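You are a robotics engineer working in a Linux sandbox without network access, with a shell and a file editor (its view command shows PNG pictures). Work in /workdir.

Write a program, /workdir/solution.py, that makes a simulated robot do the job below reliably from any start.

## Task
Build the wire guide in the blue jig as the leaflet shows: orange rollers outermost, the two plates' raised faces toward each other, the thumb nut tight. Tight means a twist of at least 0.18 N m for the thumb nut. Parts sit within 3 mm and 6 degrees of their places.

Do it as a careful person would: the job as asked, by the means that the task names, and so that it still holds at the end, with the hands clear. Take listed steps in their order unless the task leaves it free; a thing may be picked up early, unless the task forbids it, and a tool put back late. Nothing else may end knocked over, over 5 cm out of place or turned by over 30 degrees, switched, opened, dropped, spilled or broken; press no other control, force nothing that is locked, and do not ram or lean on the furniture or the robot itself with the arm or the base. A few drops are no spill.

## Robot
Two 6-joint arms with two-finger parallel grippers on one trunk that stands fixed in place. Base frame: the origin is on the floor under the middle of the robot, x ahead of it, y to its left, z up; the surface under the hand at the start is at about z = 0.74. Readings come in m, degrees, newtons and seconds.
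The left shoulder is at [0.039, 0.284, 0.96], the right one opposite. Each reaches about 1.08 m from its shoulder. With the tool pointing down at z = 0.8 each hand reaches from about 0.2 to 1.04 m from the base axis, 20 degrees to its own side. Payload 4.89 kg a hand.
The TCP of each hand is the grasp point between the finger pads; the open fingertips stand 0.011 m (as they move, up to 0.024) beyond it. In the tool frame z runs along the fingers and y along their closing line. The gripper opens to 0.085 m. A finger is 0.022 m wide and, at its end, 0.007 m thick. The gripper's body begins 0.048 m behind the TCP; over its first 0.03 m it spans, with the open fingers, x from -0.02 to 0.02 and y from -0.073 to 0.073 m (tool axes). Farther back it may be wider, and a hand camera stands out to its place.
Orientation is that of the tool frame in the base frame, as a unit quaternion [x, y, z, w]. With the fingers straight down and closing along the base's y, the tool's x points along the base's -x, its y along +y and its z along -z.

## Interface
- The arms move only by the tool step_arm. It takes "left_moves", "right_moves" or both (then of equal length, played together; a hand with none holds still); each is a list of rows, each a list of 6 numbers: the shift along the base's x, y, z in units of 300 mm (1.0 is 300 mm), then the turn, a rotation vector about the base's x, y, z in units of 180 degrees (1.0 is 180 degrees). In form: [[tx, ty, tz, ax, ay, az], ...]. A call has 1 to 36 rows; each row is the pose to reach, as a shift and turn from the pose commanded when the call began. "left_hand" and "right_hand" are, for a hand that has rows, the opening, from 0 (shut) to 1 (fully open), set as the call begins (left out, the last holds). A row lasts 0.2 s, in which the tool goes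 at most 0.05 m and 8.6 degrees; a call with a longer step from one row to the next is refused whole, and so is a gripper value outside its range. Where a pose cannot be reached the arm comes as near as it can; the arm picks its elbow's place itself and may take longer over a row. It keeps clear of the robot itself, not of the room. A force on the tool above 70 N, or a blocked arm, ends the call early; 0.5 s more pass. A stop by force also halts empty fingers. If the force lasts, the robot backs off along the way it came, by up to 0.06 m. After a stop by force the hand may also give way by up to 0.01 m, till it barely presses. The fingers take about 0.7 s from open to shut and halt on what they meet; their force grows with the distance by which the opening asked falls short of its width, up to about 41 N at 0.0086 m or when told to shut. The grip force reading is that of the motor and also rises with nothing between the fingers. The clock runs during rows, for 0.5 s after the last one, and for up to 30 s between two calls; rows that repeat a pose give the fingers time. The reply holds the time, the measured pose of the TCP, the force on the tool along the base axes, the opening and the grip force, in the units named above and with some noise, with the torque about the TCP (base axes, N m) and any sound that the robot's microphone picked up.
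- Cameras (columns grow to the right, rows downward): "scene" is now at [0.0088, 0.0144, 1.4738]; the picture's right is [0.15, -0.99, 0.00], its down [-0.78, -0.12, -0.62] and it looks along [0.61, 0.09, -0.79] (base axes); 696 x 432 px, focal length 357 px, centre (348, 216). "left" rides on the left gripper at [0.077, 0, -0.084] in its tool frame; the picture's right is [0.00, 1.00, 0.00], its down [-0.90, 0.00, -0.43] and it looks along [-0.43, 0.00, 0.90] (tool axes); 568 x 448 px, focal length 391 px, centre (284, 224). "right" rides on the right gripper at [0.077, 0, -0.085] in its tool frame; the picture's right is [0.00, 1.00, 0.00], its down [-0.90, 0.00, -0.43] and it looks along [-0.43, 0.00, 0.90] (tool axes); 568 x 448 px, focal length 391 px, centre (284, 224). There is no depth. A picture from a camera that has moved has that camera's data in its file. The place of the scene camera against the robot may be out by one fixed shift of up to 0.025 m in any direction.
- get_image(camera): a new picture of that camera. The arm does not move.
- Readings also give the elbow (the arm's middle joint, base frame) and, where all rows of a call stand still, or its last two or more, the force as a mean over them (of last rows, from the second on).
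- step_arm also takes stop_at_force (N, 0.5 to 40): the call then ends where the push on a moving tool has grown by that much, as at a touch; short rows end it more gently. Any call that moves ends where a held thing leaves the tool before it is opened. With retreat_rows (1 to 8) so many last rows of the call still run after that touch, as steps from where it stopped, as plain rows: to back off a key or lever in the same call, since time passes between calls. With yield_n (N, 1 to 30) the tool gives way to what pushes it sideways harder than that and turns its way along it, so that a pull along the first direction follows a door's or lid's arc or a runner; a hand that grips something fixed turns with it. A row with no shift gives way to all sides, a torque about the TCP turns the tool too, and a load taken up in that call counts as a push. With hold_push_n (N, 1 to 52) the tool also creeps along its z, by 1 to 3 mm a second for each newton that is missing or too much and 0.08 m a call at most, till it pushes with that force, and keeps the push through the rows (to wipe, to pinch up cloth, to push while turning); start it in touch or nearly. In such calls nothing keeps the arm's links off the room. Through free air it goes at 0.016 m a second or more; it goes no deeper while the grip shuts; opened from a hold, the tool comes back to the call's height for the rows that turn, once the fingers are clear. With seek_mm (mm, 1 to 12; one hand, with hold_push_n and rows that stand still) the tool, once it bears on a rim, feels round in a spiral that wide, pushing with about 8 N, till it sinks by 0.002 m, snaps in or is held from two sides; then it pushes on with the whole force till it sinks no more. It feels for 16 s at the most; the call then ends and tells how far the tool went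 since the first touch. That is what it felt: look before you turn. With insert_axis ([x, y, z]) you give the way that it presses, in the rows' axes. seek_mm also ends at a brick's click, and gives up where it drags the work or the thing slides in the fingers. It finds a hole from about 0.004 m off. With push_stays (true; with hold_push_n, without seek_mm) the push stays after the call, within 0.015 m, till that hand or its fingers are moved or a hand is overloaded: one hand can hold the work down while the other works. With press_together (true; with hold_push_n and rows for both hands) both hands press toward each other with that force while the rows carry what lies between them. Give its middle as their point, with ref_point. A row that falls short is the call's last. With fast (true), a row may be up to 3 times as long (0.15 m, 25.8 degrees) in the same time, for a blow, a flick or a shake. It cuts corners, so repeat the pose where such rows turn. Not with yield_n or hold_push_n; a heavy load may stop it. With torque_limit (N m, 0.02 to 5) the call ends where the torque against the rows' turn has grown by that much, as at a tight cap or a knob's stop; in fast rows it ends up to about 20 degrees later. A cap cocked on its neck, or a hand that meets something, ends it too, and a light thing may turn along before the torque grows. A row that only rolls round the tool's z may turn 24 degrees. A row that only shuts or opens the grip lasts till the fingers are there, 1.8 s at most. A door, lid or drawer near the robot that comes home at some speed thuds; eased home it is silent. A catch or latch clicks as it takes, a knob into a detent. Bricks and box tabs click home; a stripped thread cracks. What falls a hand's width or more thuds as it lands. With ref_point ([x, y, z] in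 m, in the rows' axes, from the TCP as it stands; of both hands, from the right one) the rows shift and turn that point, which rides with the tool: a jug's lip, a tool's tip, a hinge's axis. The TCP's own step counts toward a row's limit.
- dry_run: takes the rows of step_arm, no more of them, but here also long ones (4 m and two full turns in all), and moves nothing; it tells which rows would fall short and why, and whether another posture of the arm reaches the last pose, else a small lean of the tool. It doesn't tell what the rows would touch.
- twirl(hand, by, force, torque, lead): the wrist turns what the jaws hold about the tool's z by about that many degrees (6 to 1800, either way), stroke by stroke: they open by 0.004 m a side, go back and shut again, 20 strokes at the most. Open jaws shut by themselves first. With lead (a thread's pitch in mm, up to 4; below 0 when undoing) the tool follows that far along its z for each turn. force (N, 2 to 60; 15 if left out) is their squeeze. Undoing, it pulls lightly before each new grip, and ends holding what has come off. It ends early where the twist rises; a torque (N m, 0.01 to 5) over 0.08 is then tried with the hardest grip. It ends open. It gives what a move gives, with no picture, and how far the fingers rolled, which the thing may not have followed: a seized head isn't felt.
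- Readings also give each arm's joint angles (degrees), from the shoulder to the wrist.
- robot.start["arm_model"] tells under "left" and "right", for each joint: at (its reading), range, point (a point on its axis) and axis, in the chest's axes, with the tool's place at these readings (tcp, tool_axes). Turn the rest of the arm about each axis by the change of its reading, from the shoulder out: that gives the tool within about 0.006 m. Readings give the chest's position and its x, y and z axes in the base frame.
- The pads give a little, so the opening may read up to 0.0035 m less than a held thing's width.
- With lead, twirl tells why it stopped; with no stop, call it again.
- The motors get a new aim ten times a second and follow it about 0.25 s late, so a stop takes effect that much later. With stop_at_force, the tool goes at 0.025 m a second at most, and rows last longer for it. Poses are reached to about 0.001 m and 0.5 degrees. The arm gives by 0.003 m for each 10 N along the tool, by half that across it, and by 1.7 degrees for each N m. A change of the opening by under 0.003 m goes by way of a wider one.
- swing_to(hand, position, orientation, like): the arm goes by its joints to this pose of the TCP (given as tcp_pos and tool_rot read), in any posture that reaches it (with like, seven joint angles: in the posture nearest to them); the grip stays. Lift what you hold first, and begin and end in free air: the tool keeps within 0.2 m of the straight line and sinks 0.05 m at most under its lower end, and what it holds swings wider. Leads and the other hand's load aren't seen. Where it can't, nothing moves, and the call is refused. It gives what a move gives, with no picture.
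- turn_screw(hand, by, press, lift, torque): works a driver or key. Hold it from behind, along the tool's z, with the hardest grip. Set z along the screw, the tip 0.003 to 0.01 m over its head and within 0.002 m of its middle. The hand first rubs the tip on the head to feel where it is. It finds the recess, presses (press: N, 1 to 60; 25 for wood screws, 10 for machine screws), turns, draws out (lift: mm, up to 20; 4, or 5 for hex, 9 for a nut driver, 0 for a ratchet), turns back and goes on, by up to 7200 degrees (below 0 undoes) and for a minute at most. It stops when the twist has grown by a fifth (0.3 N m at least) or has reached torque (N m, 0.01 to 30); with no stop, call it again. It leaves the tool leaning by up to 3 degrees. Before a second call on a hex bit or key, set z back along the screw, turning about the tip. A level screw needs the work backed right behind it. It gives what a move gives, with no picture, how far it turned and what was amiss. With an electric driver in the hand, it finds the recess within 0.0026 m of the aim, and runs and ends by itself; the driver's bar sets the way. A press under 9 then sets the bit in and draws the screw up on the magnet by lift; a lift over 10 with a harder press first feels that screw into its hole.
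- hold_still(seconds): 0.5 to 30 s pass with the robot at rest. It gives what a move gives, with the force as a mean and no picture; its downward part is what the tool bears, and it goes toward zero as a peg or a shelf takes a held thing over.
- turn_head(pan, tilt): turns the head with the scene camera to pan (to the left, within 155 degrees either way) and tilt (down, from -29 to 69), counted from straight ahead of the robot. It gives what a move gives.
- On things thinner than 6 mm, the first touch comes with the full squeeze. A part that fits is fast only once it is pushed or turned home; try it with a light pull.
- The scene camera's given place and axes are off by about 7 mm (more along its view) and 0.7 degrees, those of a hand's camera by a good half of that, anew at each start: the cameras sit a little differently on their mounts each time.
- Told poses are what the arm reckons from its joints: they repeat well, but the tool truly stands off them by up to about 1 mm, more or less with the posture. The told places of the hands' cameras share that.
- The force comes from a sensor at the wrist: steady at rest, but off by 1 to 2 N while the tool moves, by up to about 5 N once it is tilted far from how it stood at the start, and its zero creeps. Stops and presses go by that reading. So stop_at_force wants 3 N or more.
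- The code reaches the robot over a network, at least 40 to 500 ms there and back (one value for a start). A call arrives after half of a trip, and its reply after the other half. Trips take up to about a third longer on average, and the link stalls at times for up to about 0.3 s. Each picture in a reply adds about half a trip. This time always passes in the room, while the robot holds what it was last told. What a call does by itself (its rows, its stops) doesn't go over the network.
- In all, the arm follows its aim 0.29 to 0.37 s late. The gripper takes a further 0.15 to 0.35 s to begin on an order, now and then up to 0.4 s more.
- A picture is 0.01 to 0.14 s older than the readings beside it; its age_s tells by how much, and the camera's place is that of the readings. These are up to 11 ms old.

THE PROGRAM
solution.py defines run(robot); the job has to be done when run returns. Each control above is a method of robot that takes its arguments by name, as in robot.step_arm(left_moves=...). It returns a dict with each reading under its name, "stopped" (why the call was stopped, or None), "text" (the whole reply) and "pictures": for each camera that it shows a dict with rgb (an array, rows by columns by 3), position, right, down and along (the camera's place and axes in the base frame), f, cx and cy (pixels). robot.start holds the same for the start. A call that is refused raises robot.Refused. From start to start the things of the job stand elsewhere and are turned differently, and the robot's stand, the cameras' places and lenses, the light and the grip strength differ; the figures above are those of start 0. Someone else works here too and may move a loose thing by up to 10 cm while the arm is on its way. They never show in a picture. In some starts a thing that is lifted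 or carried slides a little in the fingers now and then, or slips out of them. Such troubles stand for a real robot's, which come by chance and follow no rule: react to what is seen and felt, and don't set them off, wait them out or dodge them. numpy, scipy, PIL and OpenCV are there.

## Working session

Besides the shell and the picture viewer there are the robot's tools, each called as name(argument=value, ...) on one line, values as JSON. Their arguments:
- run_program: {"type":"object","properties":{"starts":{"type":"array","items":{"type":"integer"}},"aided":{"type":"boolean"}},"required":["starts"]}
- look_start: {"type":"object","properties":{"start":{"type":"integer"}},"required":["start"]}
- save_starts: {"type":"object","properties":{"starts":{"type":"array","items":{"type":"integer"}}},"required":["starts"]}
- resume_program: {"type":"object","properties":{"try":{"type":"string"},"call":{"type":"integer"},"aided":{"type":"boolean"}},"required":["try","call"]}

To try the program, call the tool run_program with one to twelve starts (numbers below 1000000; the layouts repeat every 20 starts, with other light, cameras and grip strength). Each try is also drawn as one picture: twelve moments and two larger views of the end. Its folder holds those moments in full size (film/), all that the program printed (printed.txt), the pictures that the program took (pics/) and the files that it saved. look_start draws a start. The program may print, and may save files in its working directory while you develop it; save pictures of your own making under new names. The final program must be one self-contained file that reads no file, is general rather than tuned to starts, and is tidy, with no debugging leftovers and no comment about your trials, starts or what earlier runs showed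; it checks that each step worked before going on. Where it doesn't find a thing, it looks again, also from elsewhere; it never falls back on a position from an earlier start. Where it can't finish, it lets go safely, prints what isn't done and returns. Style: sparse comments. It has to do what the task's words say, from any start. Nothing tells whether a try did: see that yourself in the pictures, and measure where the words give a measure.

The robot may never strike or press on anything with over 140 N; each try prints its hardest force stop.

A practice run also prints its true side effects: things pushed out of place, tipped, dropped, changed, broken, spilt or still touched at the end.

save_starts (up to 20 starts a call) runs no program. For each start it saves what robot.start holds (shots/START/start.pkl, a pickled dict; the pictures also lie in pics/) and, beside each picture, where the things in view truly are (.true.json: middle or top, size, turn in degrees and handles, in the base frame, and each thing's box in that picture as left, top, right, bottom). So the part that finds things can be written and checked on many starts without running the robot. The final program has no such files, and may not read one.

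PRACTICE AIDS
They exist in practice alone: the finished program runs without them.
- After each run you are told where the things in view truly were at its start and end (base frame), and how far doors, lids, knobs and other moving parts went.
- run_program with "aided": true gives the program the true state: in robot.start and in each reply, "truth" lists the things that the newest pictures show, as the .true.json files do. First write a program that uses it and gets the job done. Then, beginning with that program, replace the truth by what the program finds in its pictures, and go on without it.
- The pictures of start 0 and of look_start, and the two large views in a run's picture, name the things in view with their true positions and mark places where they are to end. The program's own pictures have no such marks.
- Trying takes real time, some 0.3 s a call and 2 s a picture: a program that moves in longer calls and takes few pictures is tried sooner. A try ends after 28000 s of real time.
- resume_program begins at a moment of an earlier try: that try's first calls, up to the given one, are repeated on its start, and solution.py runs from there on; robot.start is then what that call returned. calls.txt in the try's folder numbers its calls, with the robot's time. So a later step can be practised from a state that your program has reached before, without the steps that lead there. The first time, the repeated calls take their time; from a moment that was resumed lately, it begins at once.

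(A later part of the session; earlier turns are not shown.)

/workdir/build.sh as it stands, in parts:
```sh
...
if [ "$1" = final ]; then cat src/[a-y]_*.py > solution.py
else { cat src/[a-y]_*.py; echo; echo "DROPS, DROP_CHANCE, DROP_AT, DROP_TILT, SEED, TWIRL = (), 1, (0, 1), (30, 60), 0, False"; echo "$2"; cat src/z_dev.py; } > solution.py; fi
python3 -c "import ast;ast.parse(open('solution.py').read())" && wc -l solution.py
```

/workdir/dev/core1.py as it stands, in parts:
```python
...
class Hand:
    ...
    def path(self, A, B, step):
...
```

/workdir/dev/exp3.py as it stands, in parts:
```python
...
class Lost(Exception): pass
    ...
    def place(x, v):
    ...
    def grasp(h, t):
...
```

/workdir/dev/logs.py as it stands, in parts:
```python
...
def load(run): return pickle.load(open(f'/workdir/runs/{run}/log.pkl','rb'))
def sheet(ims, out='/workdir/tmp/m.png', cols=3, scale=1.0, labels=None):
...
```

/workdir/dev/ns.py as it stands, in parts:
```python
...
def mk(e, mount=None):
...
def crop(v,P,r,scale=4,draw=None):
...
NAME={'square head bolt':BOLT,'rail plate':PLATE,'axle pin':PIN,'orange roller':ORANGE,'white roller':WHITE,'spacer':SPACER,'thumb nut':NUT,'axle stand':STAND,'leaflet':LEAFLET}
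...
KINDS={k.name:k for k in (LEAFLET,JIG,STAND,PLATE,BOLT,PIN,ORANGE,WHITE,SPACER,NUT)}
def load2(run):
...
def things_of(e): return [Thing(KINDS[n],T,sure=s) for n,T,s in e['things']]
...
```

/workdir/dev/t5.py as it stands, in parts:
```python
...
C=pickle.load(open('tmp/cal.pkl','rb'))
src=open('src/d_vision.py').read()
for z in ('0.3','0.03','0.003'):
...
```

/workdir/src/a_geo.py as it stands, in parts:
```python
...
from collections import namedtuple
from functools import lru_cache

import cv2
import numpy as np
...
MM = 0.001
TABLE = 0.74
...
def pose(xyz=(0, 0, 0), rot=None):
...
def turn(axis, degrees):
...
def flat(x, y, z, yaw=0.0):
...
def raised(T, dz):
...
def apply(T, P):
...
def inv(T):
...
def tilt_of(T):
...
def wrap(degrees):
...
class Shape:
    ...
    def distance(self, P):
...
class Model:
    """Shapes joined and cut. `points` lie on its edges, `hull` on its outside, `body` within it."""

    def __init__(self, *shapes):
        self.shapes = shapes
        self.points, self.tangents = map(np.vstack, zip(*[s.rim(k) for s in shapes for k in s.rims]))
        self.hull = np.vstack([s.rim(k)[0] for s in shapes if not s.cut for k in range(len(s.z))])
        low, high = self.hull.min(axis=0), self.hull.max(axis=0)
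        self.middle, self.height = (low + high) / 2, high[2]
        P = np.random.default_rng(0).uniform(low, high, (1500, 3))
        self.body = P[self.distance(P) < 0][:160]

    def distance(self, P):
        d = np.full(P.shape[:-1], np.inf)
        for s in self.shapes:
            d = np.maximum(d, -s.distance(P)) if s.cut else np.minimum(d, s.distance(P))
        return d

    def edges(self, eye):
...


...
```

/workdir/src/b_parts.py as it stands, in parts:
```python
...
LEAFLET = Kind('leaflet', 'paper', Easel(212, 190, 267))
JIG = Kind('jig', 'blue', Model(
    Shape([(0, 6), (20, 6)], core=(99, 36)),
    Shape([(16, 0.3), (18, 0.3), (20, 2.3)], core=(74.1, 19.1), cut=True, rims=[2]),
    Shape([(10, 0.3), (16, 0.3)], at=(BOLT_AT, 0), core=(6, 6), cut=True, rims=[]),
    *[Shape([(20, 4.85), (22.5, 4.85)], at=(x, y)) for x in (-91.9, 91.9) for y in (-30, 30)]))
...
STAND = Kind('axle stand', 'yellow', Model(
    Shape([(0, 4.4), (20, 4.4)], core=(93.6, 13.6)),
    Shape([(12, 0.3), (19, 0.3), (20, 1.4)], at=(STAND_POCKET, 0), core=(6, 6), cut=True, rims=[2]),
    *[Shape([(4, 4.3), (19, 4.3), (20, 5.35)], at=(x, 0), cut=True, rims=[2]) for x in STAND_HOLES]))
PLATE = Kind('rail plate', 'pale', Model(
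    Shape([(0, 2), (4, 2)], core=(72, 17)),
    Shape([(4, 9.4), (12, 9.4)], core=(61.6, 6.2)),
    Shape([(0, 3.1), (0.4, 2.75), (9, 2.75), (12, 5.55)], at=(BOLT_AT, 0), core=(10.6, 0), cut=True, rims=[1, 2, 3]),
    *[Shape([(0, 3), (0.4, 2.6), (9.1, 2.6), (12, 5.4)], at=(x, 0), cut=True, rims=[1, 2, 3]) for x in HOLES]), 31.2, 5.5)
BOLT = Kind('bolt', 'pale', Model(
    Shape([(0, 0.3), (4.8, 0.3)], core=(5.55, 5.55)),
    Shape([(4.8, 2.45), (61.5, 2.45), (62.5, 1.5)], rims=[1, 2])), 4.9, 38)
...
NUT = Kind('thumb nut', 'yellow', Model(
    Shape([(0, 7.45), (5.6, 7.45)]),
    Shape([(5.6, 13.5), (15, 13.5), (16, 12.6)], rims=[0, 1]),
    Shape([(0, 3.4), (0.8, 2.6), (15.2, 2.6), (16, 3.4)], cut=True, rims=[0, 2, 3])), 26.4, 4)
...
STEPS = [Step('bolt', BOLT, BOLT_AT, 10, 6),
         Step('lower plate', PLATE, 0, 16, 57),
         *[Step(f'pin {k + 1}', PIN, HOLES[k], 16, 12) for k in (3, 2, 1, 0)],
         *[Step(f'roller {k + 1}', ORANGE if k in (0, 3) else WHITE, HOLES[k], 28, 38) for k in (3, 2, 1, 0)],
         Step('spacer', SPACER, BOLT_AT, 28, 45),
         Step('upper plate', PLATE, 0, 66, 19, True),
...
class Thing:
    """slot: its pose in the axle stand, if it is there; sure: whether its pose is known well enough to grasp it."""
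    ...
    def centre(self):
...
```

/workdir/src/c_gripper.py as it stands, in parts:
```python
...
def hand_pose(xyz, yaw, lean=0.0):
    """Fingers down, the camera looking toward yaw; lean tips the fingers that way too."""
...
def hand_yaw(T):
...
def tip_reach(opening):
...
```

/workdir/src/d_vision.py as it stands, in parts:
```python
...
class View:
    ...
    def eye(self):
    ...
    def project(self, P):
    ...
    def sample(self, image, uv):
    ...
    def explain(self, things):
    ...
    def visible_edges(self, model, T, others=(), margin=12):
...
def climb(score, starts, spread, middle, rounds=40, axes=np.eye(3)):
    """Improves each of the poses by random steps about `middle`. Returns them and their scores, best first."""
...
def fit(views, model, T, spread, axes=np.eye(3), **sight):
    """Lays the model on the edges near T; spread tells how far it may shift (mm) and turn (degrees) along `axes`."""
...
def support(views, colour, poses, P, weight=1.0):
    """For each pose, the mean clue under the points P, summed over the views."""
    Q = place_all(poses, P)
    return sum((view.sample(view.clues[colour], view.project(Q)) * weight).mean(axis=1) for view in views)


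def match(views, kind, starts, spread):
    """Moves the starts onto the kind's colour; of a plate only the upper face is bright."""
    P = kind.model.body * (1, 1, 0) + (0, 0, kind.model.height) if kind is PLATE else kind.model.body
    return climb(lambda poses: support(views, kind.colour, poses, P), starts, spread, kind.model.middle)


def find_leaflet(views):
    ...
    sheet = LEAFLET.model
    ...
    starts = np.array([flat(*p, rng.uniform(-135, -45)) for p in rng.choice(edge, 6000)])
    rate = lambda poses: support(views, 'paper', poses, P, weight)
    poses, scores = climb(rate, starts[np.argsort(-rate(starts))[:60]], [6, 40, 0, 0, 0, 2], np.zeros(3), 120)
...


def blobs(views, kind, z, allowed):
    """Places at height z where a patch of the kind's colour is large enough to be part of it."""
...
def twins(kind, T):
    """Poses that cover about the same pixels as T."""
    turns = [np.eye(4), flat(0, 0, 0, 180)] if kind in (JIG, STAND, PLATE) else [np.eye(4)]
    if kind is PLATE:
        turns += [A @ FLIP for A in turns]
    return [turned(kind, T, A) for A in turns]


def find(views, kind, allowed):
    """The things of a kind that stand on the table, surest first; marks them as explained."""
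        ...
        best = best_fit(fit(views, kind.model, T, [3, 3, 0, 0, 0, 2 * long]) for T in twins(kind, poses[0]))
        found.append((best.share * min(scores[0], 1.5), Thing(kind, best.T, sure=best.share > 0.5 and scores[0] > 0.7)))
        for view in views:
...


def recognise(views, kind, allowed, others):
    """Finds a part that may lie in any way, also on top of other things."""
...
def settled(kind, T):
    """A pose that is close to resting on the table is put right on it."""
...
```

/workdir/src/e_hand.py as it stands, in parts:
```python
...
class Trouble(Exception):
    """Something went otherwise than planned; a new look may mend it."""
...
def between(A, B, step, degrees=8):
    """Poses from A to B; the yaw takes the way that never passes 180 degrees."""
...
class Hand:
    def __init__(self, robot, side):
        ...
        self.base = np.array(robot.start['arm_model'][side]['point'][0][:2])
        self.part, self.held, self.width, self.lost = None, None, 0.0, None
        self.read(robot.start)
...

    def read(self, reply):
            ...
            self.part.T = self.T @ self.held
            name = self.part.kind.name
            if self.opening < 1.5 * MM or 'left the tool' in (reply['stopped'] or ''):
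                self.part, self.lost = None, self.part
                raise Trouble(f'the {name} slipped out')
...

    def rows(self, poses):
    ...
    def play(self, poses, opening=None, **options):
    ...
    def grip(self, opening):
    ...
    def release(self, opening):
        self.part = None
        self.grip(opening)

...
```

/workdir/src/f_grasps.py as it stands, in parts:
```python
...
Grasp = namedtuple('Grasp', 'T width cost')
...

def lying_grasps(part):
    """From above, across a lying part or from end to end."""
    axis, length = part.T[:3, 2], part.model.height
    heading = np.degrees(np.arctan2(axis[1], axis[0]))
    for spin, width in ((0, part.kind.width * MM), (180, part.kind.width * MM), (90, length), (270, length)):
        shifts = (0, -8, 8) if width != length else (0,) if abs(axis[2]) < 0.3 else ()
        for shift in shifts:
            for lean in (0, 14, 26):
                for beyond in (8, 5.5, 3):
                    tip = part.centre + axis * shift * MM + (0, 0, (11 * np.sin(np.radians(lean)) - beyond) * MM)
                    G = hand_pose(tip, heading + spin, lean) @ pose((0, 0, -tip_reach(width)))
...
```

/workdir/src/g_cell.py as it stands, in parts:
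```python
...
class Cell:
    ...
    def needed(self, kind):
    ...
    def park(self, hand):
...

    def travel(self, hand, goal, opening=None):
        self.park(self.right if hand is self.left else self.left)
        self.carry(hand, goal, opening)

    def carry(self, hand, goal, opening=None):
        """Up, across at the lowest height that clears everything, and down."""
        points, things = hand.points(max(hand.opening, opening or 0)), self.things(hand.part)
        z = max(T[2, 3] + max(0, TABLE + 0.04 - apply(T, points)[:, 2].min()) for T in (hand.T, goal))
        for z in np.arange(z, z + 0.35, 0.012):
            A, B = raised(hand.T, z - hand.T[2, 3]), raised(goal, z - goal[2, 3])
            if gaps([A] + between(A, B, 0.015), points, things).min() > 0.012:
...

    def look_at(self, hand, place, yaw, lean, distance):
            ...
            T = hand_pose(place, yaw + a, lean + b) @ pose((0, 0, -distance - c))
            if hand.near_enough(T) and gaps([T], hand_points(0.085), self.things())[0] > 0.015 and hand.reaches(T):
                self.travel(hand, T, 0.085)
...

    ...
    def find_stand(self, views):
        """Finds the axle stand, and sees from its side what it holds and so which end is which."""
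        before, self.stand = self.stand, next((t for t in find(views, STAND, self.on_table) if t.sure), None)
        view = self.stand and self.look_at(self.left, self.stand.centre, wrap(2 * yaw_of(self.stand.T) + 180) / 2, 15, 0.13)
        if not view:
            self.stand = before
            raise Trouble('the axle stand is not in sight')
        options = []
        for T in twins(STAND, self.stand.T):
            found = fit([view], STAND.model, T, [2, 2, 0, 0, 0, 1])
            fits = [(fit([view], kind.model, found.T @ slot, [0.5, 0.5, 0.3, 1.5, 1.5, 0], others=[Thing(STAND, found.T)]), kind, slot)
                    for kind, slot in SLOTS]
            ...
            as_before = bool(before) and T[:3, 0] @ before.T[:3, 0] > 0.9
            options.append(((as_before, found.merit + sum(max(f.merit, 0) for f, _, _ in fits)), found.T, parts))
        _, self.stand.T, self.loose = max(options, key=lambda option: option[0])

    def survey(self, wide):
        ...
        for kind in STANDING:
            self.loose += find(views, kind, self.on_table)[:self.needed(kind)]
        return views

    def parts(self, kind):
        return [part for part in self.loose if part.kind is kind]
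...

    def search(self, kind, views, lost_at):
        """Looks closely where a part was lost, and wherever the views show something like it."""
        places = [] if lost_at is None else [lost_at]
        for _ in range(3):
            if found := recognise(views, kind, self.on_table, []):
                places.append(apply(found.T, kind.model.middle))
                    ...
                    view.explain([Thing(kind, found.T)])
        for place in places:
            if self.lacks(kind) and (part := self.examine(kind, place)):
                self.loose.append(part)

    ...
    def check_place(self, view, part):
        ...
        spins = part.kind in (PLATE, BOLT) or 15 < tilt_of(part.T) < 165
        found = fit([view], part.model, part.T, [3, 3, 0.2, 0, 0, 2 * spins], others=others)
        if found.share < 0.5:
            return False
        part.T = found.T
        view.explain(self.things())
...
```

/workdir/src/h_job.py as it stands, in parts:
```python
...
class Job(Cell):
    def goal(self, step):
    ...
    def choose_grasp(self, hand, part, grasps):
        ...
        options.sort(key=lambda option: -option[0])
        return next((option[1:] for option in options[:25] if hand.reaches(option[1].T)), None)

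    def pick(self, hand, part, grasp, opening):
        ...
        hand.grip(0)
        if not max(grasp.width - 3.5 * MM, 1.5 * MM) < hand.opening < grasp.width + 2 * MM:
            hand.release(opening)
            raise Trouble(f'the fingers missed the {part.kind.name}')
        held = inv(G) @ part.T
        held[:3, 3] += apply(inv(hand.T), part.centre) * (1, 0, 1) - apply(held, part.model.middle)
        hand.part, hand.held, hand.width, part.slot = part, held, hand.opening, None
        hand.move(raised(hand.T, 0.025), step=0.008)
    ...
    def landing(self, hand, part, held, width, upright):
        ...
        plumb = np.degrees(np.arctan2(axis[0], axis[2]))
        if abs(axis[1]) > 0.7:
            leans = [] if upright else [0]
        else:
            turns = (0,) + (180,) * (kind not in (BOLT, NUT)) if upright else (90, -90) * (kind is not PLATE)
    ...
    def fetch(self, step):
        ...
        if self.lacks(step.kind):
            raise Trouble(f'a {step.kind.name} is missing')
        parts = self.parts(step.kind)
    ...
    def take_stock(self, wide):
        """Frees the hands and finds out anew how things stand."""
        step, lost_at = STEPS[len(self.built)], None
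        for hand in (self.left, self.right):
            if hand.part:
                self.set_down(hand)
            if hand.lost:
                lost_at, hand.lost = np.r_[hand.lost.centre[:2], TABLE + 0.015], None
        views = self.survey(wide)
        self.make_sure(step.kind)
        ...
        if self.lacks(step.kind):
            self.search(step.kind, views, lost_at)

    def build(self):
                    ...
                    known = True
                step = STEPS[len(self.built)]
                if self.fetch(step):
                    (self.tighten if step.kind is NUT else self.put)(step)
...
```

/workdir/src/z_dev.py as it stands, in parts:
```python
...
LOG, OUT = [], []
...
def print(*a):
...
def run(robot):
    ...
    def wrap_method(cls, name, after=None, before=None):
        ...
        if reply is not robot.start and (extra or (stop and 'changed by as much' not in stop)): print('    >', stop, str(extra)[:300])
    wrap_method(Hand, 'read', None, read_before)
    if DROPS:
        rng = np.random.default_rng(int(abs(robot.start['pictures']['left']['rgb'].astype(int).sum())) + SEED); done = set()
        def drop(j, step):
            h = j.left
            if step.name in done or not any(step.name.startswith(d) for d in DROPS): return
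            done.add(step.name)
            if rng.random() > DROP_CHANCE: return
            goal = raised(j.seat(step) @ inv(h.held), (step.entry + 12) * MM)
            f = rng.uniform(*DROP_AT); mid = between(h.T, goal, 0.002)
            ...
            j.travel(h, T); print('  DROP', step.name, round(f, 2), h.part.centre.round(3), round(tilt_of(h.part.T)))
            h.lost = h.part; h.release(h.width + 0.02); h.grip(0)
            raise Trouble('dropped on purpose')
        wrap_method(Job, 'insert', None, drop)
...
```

View /workdir/tmp/m.png

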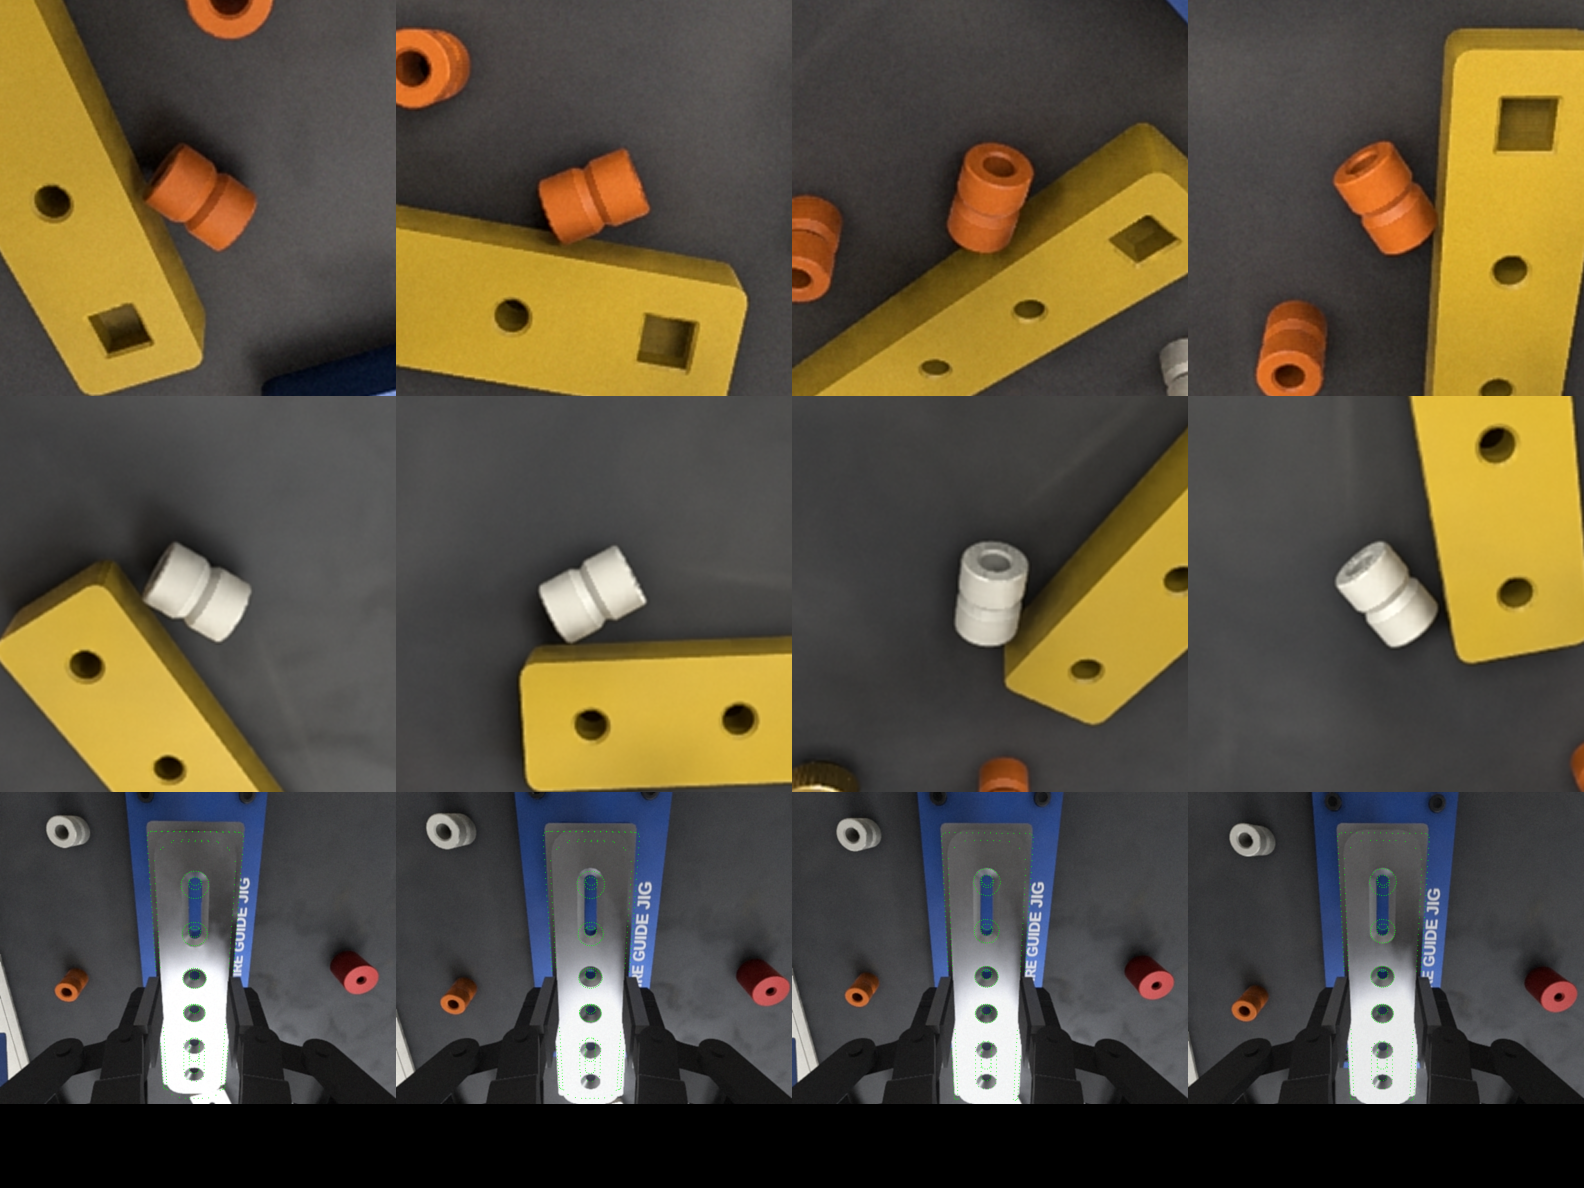

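```bash
cd /workdir; python3 - <<'E'
def sub(p, *pairs):
    s=open(p).read()
    for a,b in pairs:
        assert s.count(a)==1,(p,a,s.count(a))
        s=s.replace(a,b)
    open(p,'w').write(s)
import pickle,inspect
open('dev/sub.py','w').write('''def sub(p, *pairs):
    s=open(p).read()
    for a,b in pairs:
        assert s.count(a)==1,(p,a,s.count(a))
        s=s.replace(a,b)
    open(p,'w').write(s)
def between_defs(p, start, end, new):
    s=open(p).read(); a=s.index(start); b=s.index(end,a+1) if end else len(s)
    open(p,'w').write(s[:a]+new+s[b:])
''')
exec(open('dev/sub.py').read())
sub('src/a_geo.py',
 ("from functools import lru_cache\n","from functools import lru_cache\nfrom itertools import product\n"),
 ("`hull` on its outside, `body` within it.","`hull` on its outside, `body` in it and `halo` round it."),
 ("""        P = np.random.default_rng(0).uniform(low, high, (1500, 3))
        self.body = P[self.distance(P) < 0][:160]
""","""        P = np.random.default_rng(0).uniform(low - 0.01, high + 0.01, (20000, 3))
        self.body = P[self.distance(P) < 0][:160]
        self.halo = P[np.min([s.distance(P) for s in shapes if not s.cut], axis=0) > 6 * MM][:60]
"""))
sub('src/d_vision.py',
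 ("""    turns = [np.eye(4), flat(0, 0, 0, 180)] if kind in (JIG, STAND, PLATE) else [np.eye(4)]
    if kind is PLATE:
""","""    turns = [np.eye(4), flat(0, 0, 0, 180)] if kind in (JIG, STAND, PLATE) else [np.eye(4)]
    if kind in (PLATE, NUT, BOLT):
"""),
 ("""    return sum((view.sample(view.clues[colour], view.project(Q)) * weight).mean(axis=1) for view in views)
""","""    return np.array([(view.sample(view.clues[colour], view.project(Q)) * weight).mean(axis=1) for view in views])
"""),
 ("the mean clue under the points P, summed over the views.","the mean clue under the points P, in each view."),
 ("""    \"\"\"Moves the starts onto the kind's colour; of a plate only the upper face is bright.\"\"\"
""","""    \"\"\"Moves the starts onto patches of the kind's colour and size; of a plate only the upper face is bright.\"\"\"
"""),
 ("""    return climb(lambda poses: support(views, kind.colour, poses, P), starts, spread, kind.model.middle)
""","""    spill = lambda poses: np.maximum(support(views, kind.colour, poses, kind.model.halo), 0) if len(P) else 0
    return climb(lambda poses: (support(views, kind.colour, poses, P) - spill(poses)).sum(axis=0), starts, spread, kind.model.middle)
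""".replace(" if len(P) else 0","")),
 ("support(views, 'paper', poses, P, weight)","support(views, 'paper', poses, P, weight).sum(axis=0)"),
 ("Thing(kind, best.T, sure=best.share > 0.5 and scores[0] > 0.7)","Thing(kind, best.T, sure=best.share > 0.5 and scores[0] > 0.7)"),
)
between_defs('src/f_grasps.py','def lying_grasps',None,'''def lying_grasps(part):
    """From above, at any angle to a lying part; best right across it, else from end to end."""
    heading, hull = np.degrees(np.arctan2(part.T[1, 2], part.T[0, 2])), part.hull - part.centre
    for spin, shift, lean, beyond in product(range(0, 360, 15), (0, -4, 4, -8.5, 8.5), (0, 14, 26), (8, 5.5, 3)):
        R = hand_pose((0, 0, 0), heading + spin, lean)[:3, :3]
        width, skew = np.ptp(hull @ R[:, 1]), abs(wrap(4 * spin)) / 4
        tip = part.centre + turn('z', heading + spin) @ (shift * MM, 0, (11 * np.sin(np.radians(lean)) - beyond) * MM)
        cost = 1 - beyond / 8 + abs(shift) / 6 + lean / 10 + skew / 8 + 2 * (45 < spin % 180 < 135)
        yield Grasp(pose(tip, R) @ pose((0, 0, -tip_reach(width))), width, cost)
''')
sub('src/g_cell.py',
 ("""    def travel(self, hand, goal, opening=None):
        self.park(self.right if hand is self.left else self.left)
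        self.carry(hand, goal, opening)
""","""    def make_way(self, hand):
        self.park(self.right if hand is self.left else self.left)

    def reaches(self, hand, T):
        self.make_way(hand)
        return hand.reaches(T)

    def travel(self, hand, goal, opening=None):
        self.make_way(hand)
        self.carry(hand, goal, opening)
"""),
 ("z = max(T[2, 3] + max(0, TABLE + 0.04 - apply(T, points)[:, 2].min()) for T in (hand.T, goal))","z = max(T[2, 3] + TABLE + 0.04 - apply(T, points)[:, 2].min() for T in (hand.T, goal))"),
 ("A, B = raised(hand.T, z - hand.T[2, 3]), raised(goal, z - goal[2, 3])","A, B = (raised(T, max(0, z - T[2, 3])) for T in (hand.T, goal))"),
 ("> 0.015 and hand.reaches(T):","> 0.015 and self.reaches(hand, T):"),
 ("next((t for t in find(views, STAND, self.on_table) if t.sure), None)","next(iter(find(views, STAND, self.on_table)), None)"),
 ("""        if not view:
            self.stand = before
            raise Trouble('the axle stand is not in sight')
        options = []
        for T in twins(STAND, self.stand.T):
            found = fit([view], STAND.model, T, [2, 2, 0, 0, 0, 1])
""","""        options = []
        for T in twins(STAND, self.stand.T) if view else ():
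            found = fit([view], STAND.model, T, [4, 4, 0, 0, 0, 1.5])
"""),
 ("""            options.append(((as_before, found.merit + sum(max(f.merit, 0) for f, _, _ in fits)), found.T, parts))
""","""            if found.share > 0.4:
                options.append(((as_before, found.merit + sum(max(f.merit, 0) for f, _, _ in fits)), found.T, parts))
        if not options:
            self.stand = before
            raise Trouble('the axle stand is not in sight')
"""),
 ("""            self.loose += find(views, kind, self.on_table)[:self.needed(kind)]
""","""            self.loose += find(views, kind, self.on_table)[:self.needed(kind)]
        for plate in self.parts(PLATE):
            plate.sure = False
"""),
 ("""        found = fit([view], part.model, part.T, [3, 3, 0.2, 0, 0, 2 * spins], others=others)
        if found.share < 0.5:
            return False
""","""        found, *rivals = [fit([view], part.model, T, [3, 3, 0.2, 0, 0, 2 * spins], others=others) for T in twins(part.kind, part.T)]
        if found.share < 0.5 or any(rival.merit > found.merit for rival in rivals):
            return False
"""),
 ("""    def search(self, kind, views, lost_at):
        \"\"\"Looks closely where a part was lost, and wherever the views show something like it.\"\"\"
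        places = [] if lost_at is None else [lost_at]
        for _ in range(3):
""","""    def search(self, kind, views, way):
        \"\"\"Looks closely wherever the views show something like a lost part, and along the way that it was carried.\"\"\"
        places = []
        for _ in range(2):
"""),
 ("        for place in places:\n","        for place in places + [np.r_[place[:2], TABLE + 0.02] for place in way]:\n"),
)
sub('src/e_hand.py',
 ("self.part, self.held, self.width, self.lost = None, None, 0.0, None","self.part, self.held, self.width, self.way = None, None, 0.0, []"),
 ("self.part, self.lost = None, self.part","self.part = None"),
 ("""            name = self.part.kind.name
""","""            self.way, name = [self.way[0], self.part.centre], self.part.kind.name
"""),
 ("""        self.part = None
        self.grip(opening)""","""        self.part, self.way = None, []
        self.grip(opening)"""),
)
sub('src/h_job.py',
 ("if hand.reaches(option[1].T)), None)","if self.reaches(hand, option[1].T)), None)"),
 ("        if not max(grasp.width - 3.5 * MM, 1.5 * MM) < hand.opening","        if not max(min(grasp.width, part.kind.width * MM, part.model.height) - 3.5 * MM, 1.5 * MM) < hand.opening"),
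 ("""        held = inv(G) @ part.T
""","""        held = inv(G) @ part.T
        held[:3, :3] = Rot.from_matrix(held[:3, :3]).as_matrix()
"""),
 ("hand.part, hand.held, hand.width, part.slot = part, held, hand.opening, None","hand.part, hand.held, hand.width, hand.way, part.slot = part, held, hand.opening, [part.centre], None"),
 ("""        if abs(axis[1]) > 0.7:
            leans = [] if upright else [0]
""","""        if abs(axis[1]) > (0.2 if upright else 0.98):
            leans = [] if upright else [0]
"""),
 ("""        step, lost_at = STEPS[len(self.built)], None
""","""        step = STEPS[len(self.built)]
"""),
 ("""            if hand.lost:
                lost_at, hand.lost = np.r_[hand.lost.centre[:2], TABLE + 0.015], None
""",""),
 ("self.search(step.kind, views, lost_at)","self.search(step.kind, views, self.left.way + self.right.way)"),
 ("f'a {step.kind.name} is missing'","f'one {step.kind.name} is missing'"),
)
sub('src/z_dev.py',
 ("h.lost = h.part; h.release(h.width + 0.02); h.grip(0)\n","""w = h.way; h.part = None
            d = (goal[:3, 3] - h.T[:3, 3]) * (1, 1, 0); d *= min(1, 0.1 / np.linalg.norm(d)) * (rng.random() < 0.7)
            h.play([pose(d * s + (0, 0, 0.02 * s)) @ h.T for s in (0.1, 0.35, 0.7, 1)], h.width + 0.02); h.grip(0); h.way = w
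"""),
 ("    wrap_method(Hand, 'read', None, read_before)\n","""    wrap_method(Hand, 'read', None, read_before)
    def reaches(self, T):
        poses = between(self.T, raised(T, 0.06), 0.3, 25) + [T]
        text = robot.dry_run(**self.rows(poses))['text']
        if 'every row is in reach' not in text and S.get('dry') != len(LOG):
            S['dry'] = len(LOG); print('    dry', self.side, len(poses), self.T[:3, 3].round(2), round(hand_yaw(self.T)), T[:3, 3].round(2), round(hand_yaw(T)), repr(text[:420]))
        return 'every row is in reach' in text
    Hand.reaches = reaches
"""))
E
cat > dev/mkrec.py <<'E'
exec(open('/workdir/dev/ns.py').read())
import re
cases=[]
for run in sys.argv[1:]:
  for d in sorted(glob.glob(f'runs/{run}_*')):
    r=d[5:]
    if not os.path.exists(d+'/log.pkl'): continue
    L=load(r); out=open(d+'/out.txt').read()
    for m in re.finditer(r'examine #(\d+) ([a-z ]+?) \[ *([-\d.]+) +([-\d.]+) +([-\d.]+) *\]',out):
        n=int(m[1]); k=n
        while k>0 and L[k-1]['tag']=='examine' and n-k<8: k-=1
        prev=[int(x) for x in re.findall(r'examine #(\d+)',out) if int(x)<n]; k=max([k]+prev)
        es=L[k:min(k+4,n)]
        if es: cases.append(dict(run=r,n=k,kind=m[2],place=np.array([float(m[i]) for i in (3,4,5)]),es=es))
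pickle.dump(cases,open(f'tmp/rec_{sys.argv[1]}.pkl','wb')); print(len(cases))
E
python3 dev/mkrec.py 012 011
cat > dev/t_rec.py <<'E'
exec(open('/workdir/dev/ns.py').read())
def unpack(e):
    e=dict(e); e['pic']=dict(e['pic']); e['pic']['rgb']=cv2.imdecode(e['pic']['rgb'],cv2.IMREAD_COLOR); return e
for c in pickle.load(open(f'tmp/rec_{sys.argv[1]}.pkl','rb')):
    if len(sys.argv)>2 and c['kind'] not in sys.argv[2:]: continue
    t0=time.time(); kind=KINDS[c['kind']]; es=[unpack(e) for e in c['es']]; th=things_of(es[0]); vs=[mk(e) for e in es]; place=c['place']
    for v in vs: v.explain(th)
    others=[t for t in th if t.kind is not LEAFLET and t.model.distance(apply(inv(t.T),place))<0.08]
    f=recognise(vs,kind,lambda p:np.linalg.norm(p-place)<0.14,others)
    tr=[t for e in es for t in e['truth'] if NAME[t['name']] is kind and not any(u.kind is kind and np.linalg.norm(u.centre-t['centre'])<0.004 for u in th)]
    t=min(tr,key=lambda t:np.linalg.norm(place-t['centre'])) if tr else None
    s=f"{c['run']} #{c['n']} {c['kind']}: "+(f"true {t['centre']} tilt {t['tilt']} d {np.linalg.norm(place-t['centre'])*1000:.0f}" if t else 'absent')
    if f:
        p=Thing(kind,settled(kind,f.T)); s+=f' -> share {f.share:.2f} merit {f.merit:.0f} tilt {tilt_of(p.T):.0f}'+(f" err {np.linalg.norm(p.centre-t['centre'])*1000:.1f}" if t else f' {p.centre.round(3)}')
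    print(s,f'({time.time()-t0:.1f}s)')
E
python3 dev/t_rec.py 012
```

```text
25
012_start1 #14 rail plate: true [0.573, 0.284, 0.746] tilt 0 d 2 -> share 0.77 merit 864 tilt 0 err 0.7 (10.6s)
012_start1 #42 orange roller: true [0.757, 0.122, 0.752] tilt 0 d 64 -> share 0.76 merit 234 tilt 0 err 1.1 (1.4s)
012_start11 #60 orange roller: true [0.744, 0.063, 0.749] tilt 90 d 4 -> share 0.67 merit 117 tilt 90 err 0.3 (1.1s)
012_start11 #79 white roller: true [0.616, -0.133, 0.749] tilt 90 d 9 -> share 0.79 merit 242 tilt 90 err 0.8 (1.4s)
012_start12 #21 bolt: true [0.647, 0.106, 0.762] tilt 90 d 44 -> share 0.46 merit 20 tilt 111 err 134.3 (2.1s)
012_start12 #29 bolt: true [0.647, 0.106, 0.762] tilt 90 d 8 -> share 0.49 merit 38 tilt 91 err 131.1 (1.6s)
012_start17 #51 white roller: true [0.67, 0.192, 0.749] tilt 90 d 10 -> share 0.80 merit 263 tilt 90 err 0.1 (1.8s)
012_start17 #90 white roller: true [0.629, -0.131, 0.752] tilt 0 d 2 -> share 0.91 merit 214 tilt 0 err 0.5 (0.7s)
012_start17 #99 spacer: true [0.606, 0.155, 0.753] tilt 0 d 0 -> share 0.94 merit 257 tilt 0 err 0.2 (0.9s)
012_start2 #36 axle pin: true [0.821, 0.102, 0.744] tilt 90 d 107 -> share 0.61 merit 119 tilt 90 err 0.6 (1.6s)
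012_start3 #47 orange roller: true [0.61, 0.196, 0.78] tilt 0 d 29 -> share 0.84 merit 220 tilt 180 err 0.4 (1.6s)
012_start3 #79 thumb nut: true [0.722, 0.244, 0.748] tilt 180 d 1 -> share 0.81 merit 178 tilt 180 err 0.7 (1.8s)
012_start3 #84 thumb nut: true [0.722, 0.244, 0.748] tilt 180 d 1 -> share 0.72 merit 144 tilt 180 err 0.9 (1.8s)
012_start3 #89 thumb nut: true [0.722, 0.244, 0.748] tilt 180 d 1 -> share 0.72 merit 138 tilt 180 err 0.8 (1.8s)
012_start4 #44 white roller: true [0.859, 0.22, 0.749] tilt 90 d 4 -> share 0.63 merit 122 tilt 90 err 0.5 (2.1s)
012_start4 #49 white roller: true [0.629, 0.201, 0.749] tilt 90 d 1 -> share 0.63 merit 155 tilt 90 err 0.5 (1.5s)
012_start6 #35 axle pin: true [0.767, 0.166, 0.744] tilt 90 d 106 -> share 0.53 merit 53 tilt 90 err 1.3 (0.9s)
012_start6 #44 axle pin: true [0.659, 0.38, 0.744] tilt 90 d 1 -> share 0.62 merit 112 tilt 90 err 0.8 (0.6s)
012_start6 #75 white roller: true [0.44, 0.17, 0.749] tilt 90 d 9 -> share 0.82 merit 241 tilt 90 err 1.2 (1.0s)
012_start8 #48 orange roller: true [0.744, 0.056, 0.749] tilt 90 d 9 -> share 0.80 merit 214 tilt 90 err 0.3 (1.7s)
012_start9 #22 rail plate: true [0.518, 0.234, 0.746] tilt 0 d 81 -> share 0.87 merit 790 tilt 0 err 0.7 (5.4s)
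011_start17 #43 white roller: true [0.905, -0.03, 0.749] tilt 90 d 234 (0.3s)
011_start17 #47 white roller: true [0.905, -0.03, 0.749] tilt 90 d 13 -> share 0.83 merit 300 tilt 90 err 0.9 (1.4s)
011_start5 #14 rail plate: true [0.451, 0.286, 0.746] tilt 0 d 1 -> share 0.83 merit 924 tilt 0 err 0.3 (7.9s)
011_start5 #18 rail plate: true [0.687, 0.282, 0.746] tilt 180 d 0 -> share 0.87 merit 528 tilt 180 err 0.8 (7.4s)
```

```bash
cd /workdir; cat > dev/t9.py <<'E'
exec(open('/workdir/dev/ns.py').read())
L=load2('012_start12')
c=np.array([0.647,0.106,0.762]); ims=[]; vs=[]
for e in L[21:25]:
    v=mk(e); v.explain([t for t in things_of(e)]); vs.append(v)
place=np.array([0.604,0.106,0.755]); kind=BOLT; allowed=lambda p:np.linalg.norm(p-place)<0.14
others=[t for t in things_of(e) if t.kind is JIG]
places = [p for z in (0.006, 0.026) for p in blobs(vs, kind, TABLE + z, allowed)]; print(np.round(places,3))
ways = [turn('z', yaw) @ turn('y', 90) for yaw in range(0, 360, 15)]
starts = np.array([pose(p - R @ kind.model.middle, R) for p in places for R in ways])
poses, scores = match(vs, kind, starts, [5, 5, 4, 5, 5, 10])
for T,s in list(zip(poses,scores))[:8]: print(apply(T,kind.model.middle).round(3),T[:3,2].round(2),round(s,2))
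R=turn('y',90)
for spin in (0,30,60):
    T=pose(c-R@kind.model.middle,R)@flat(0,0,0,spin); f=fit(vs,kind.model,T,[2,2,2,6,6,6],others=others); print(f[1:],apply(f.T,kind.model.middle).round(3),support(vs,'pale',f.T[None],kind.model.body).ravel())
    ims+=[crop(v,c,90,2.2,apply(f.T,v.visible_edges(kind.model,f.T)[0])) for v in vs] if spin==0 else []
ims+=[crop(v,c,90,2.2) for v in vs]
sheet(ims,cols=4)
E
python3 dev/t9.py
```

```text
[[0.691 0.18  0.746]
 [0.664 0.099 0.746]
 [0.656 0.094 0.746]
 [0.71  0.145 0.746]
 [0.565 0.23  0.746]
 [0.661 0.107 0.746]
 [0.624 0.115 0.746]
 [0.668 0.114 0.746]
 [0.567 0.223 0.746]
 [0.681 0.181 0.766]
 [0.657 0.108 0.766]
 [0.638 0.107 0.766]
 [0.566 0.216 0.766]
 [0.652 0.106 0.766]
 [0.624 0.235 0.766]
 [0.619 0.106 0.766]
 [0.657 0.105 0.766]
 [0.503 0.183 0.766]
 [0.568 0.201 0.766]
 [0.624 0.237 0.766]]
[0.636 0.226 0.774] [ 0.98 -0.18  0.05] 0.9
[0.492 0.185 0.76 ] [ 0.42 -0.72  0.55] 0.85
[0.649 0.239 0.764] [ 1.   -0.09  0.03] 0.84
[0.64  0.244 0.768] [ 0.87  0.49 -0.12] 0.8
[0.637 0.24  0.763] [ 0.95 -0.29  0.14] 0.8
[0.638 0.238 0.764] [ 0.97 -0.24  0.04] 0.77
[0.629 0.241 0.764] [-0.78 -0.54  0.3 ] 0.76
[0.632 0.234 0.769] [ 0.88 -0.45  0.14] 0.75
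(np.float64(0.4283185840707965), np.float64(10.93391489294242)) [0.647 0.106 0.761] [-0.39067537  0.02686758 -0.03776433 -0.10785402]
(np.float64(0.38286713286713286), np.float64(-10.927820601636213)) [0.647 0.106 0.761] [-0.35973075  0.06324435 -0.11586621 -0.06400573]
(np.float64(0.43133802816901406), np.float64(5.635933682625518)) [0.647 0.106 0.761] [-0.43323725  0.074921   -0.19379303 -0.07700574]
```

View /workdir/tmp/m.png

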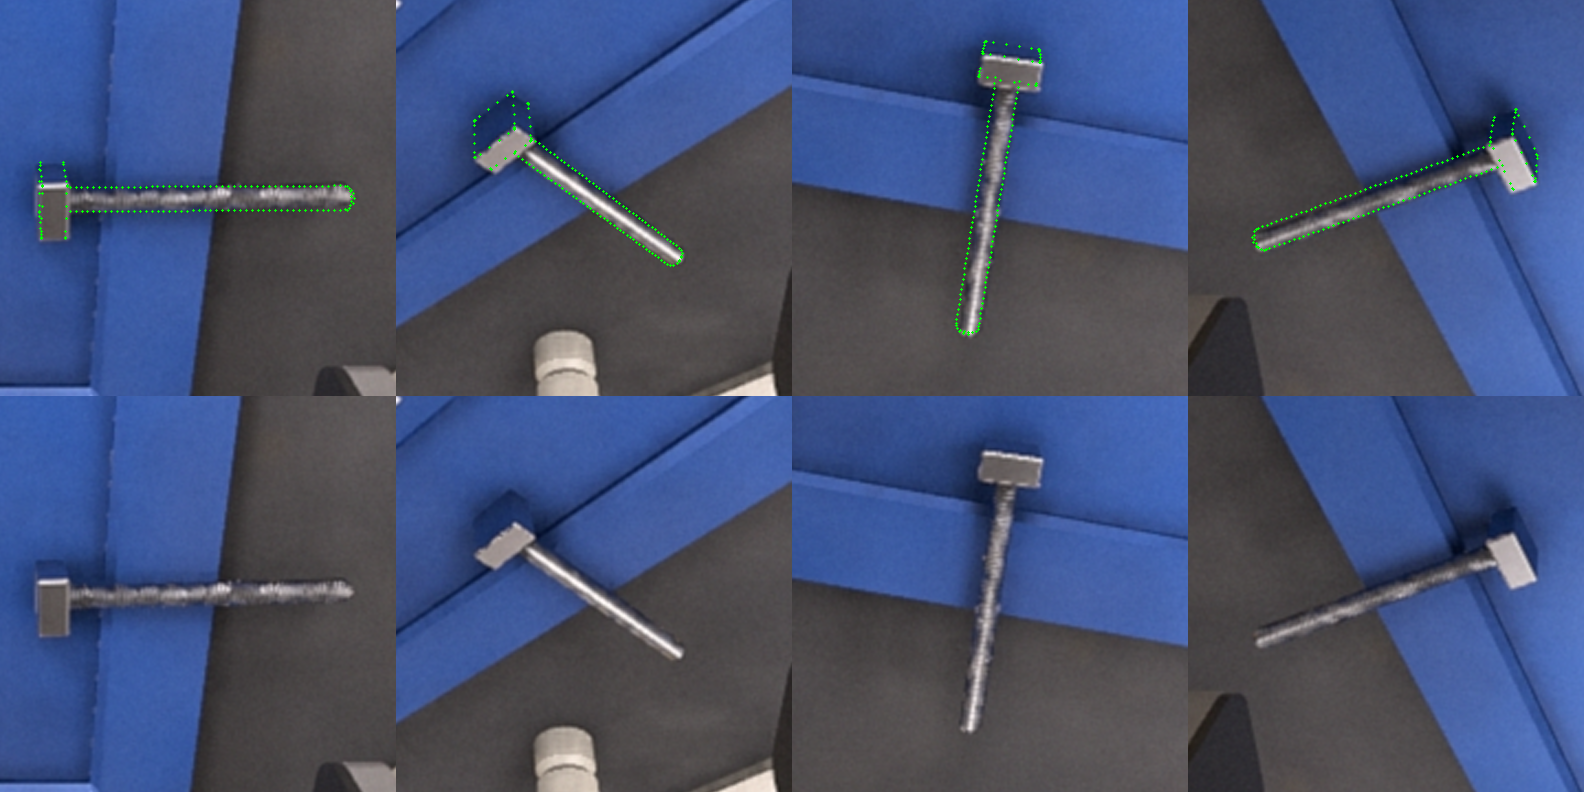

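```bash
cd /workdir; cat > dev/t9.py <<'E'
exec(open('/workdir/dev/ns.py').read())
def ridge(v,mm=7):
    free = v.finger_gap > 14
    sat = cv2.cvtColor(v.soft, cv2.COLOR_RGB2HSV)[..., 1]
    balanced = v.soft / np.median(v.soft[free & (sat <= max(0.3, np.quantile(sat[free], 0.1)))], axis=0)
    light=balanced.min(axis=2).astype(np.float32); size=int(mm*MM*v.f/(v.eye[2]-TABLE))|1
    ground=cv2.morphologyEx(light,cv2.MORPH_OPEN,cv2.getStructuringElement(cv2.MORPH_ELLIPSE,(size,size)))
    return (light-ground)/(0.5+0.5*ground)
ims=[]
for run,ks,c in (('012_start12',(21,22,23,24),(0.647,0.106,0.762)),('012_start2',(40,41,42,43),(0.821,0.102,0.744)),('012_start6',(39,40,41,42),(0.767,0.166,0.744)),('012_start13',(54,55,72,73),(0.61,0.196,0.772))):
    L=load2(run)
    for k in ks:
        v=mk(L[k]); a=crop(v,c,110,0.9); r=ridge(v); v.rgb=cv2.applyColorMap(np.clip(r*255,0,255).astype(np.uint8),cv2.COLORMAP_TURBO)[...,::-1].copy(); ims+=[a,crop(v,c,110,0.9)]
sheet(ims,cols=8)
E
python3 dev/t9.py
```

```text
(no output)
```

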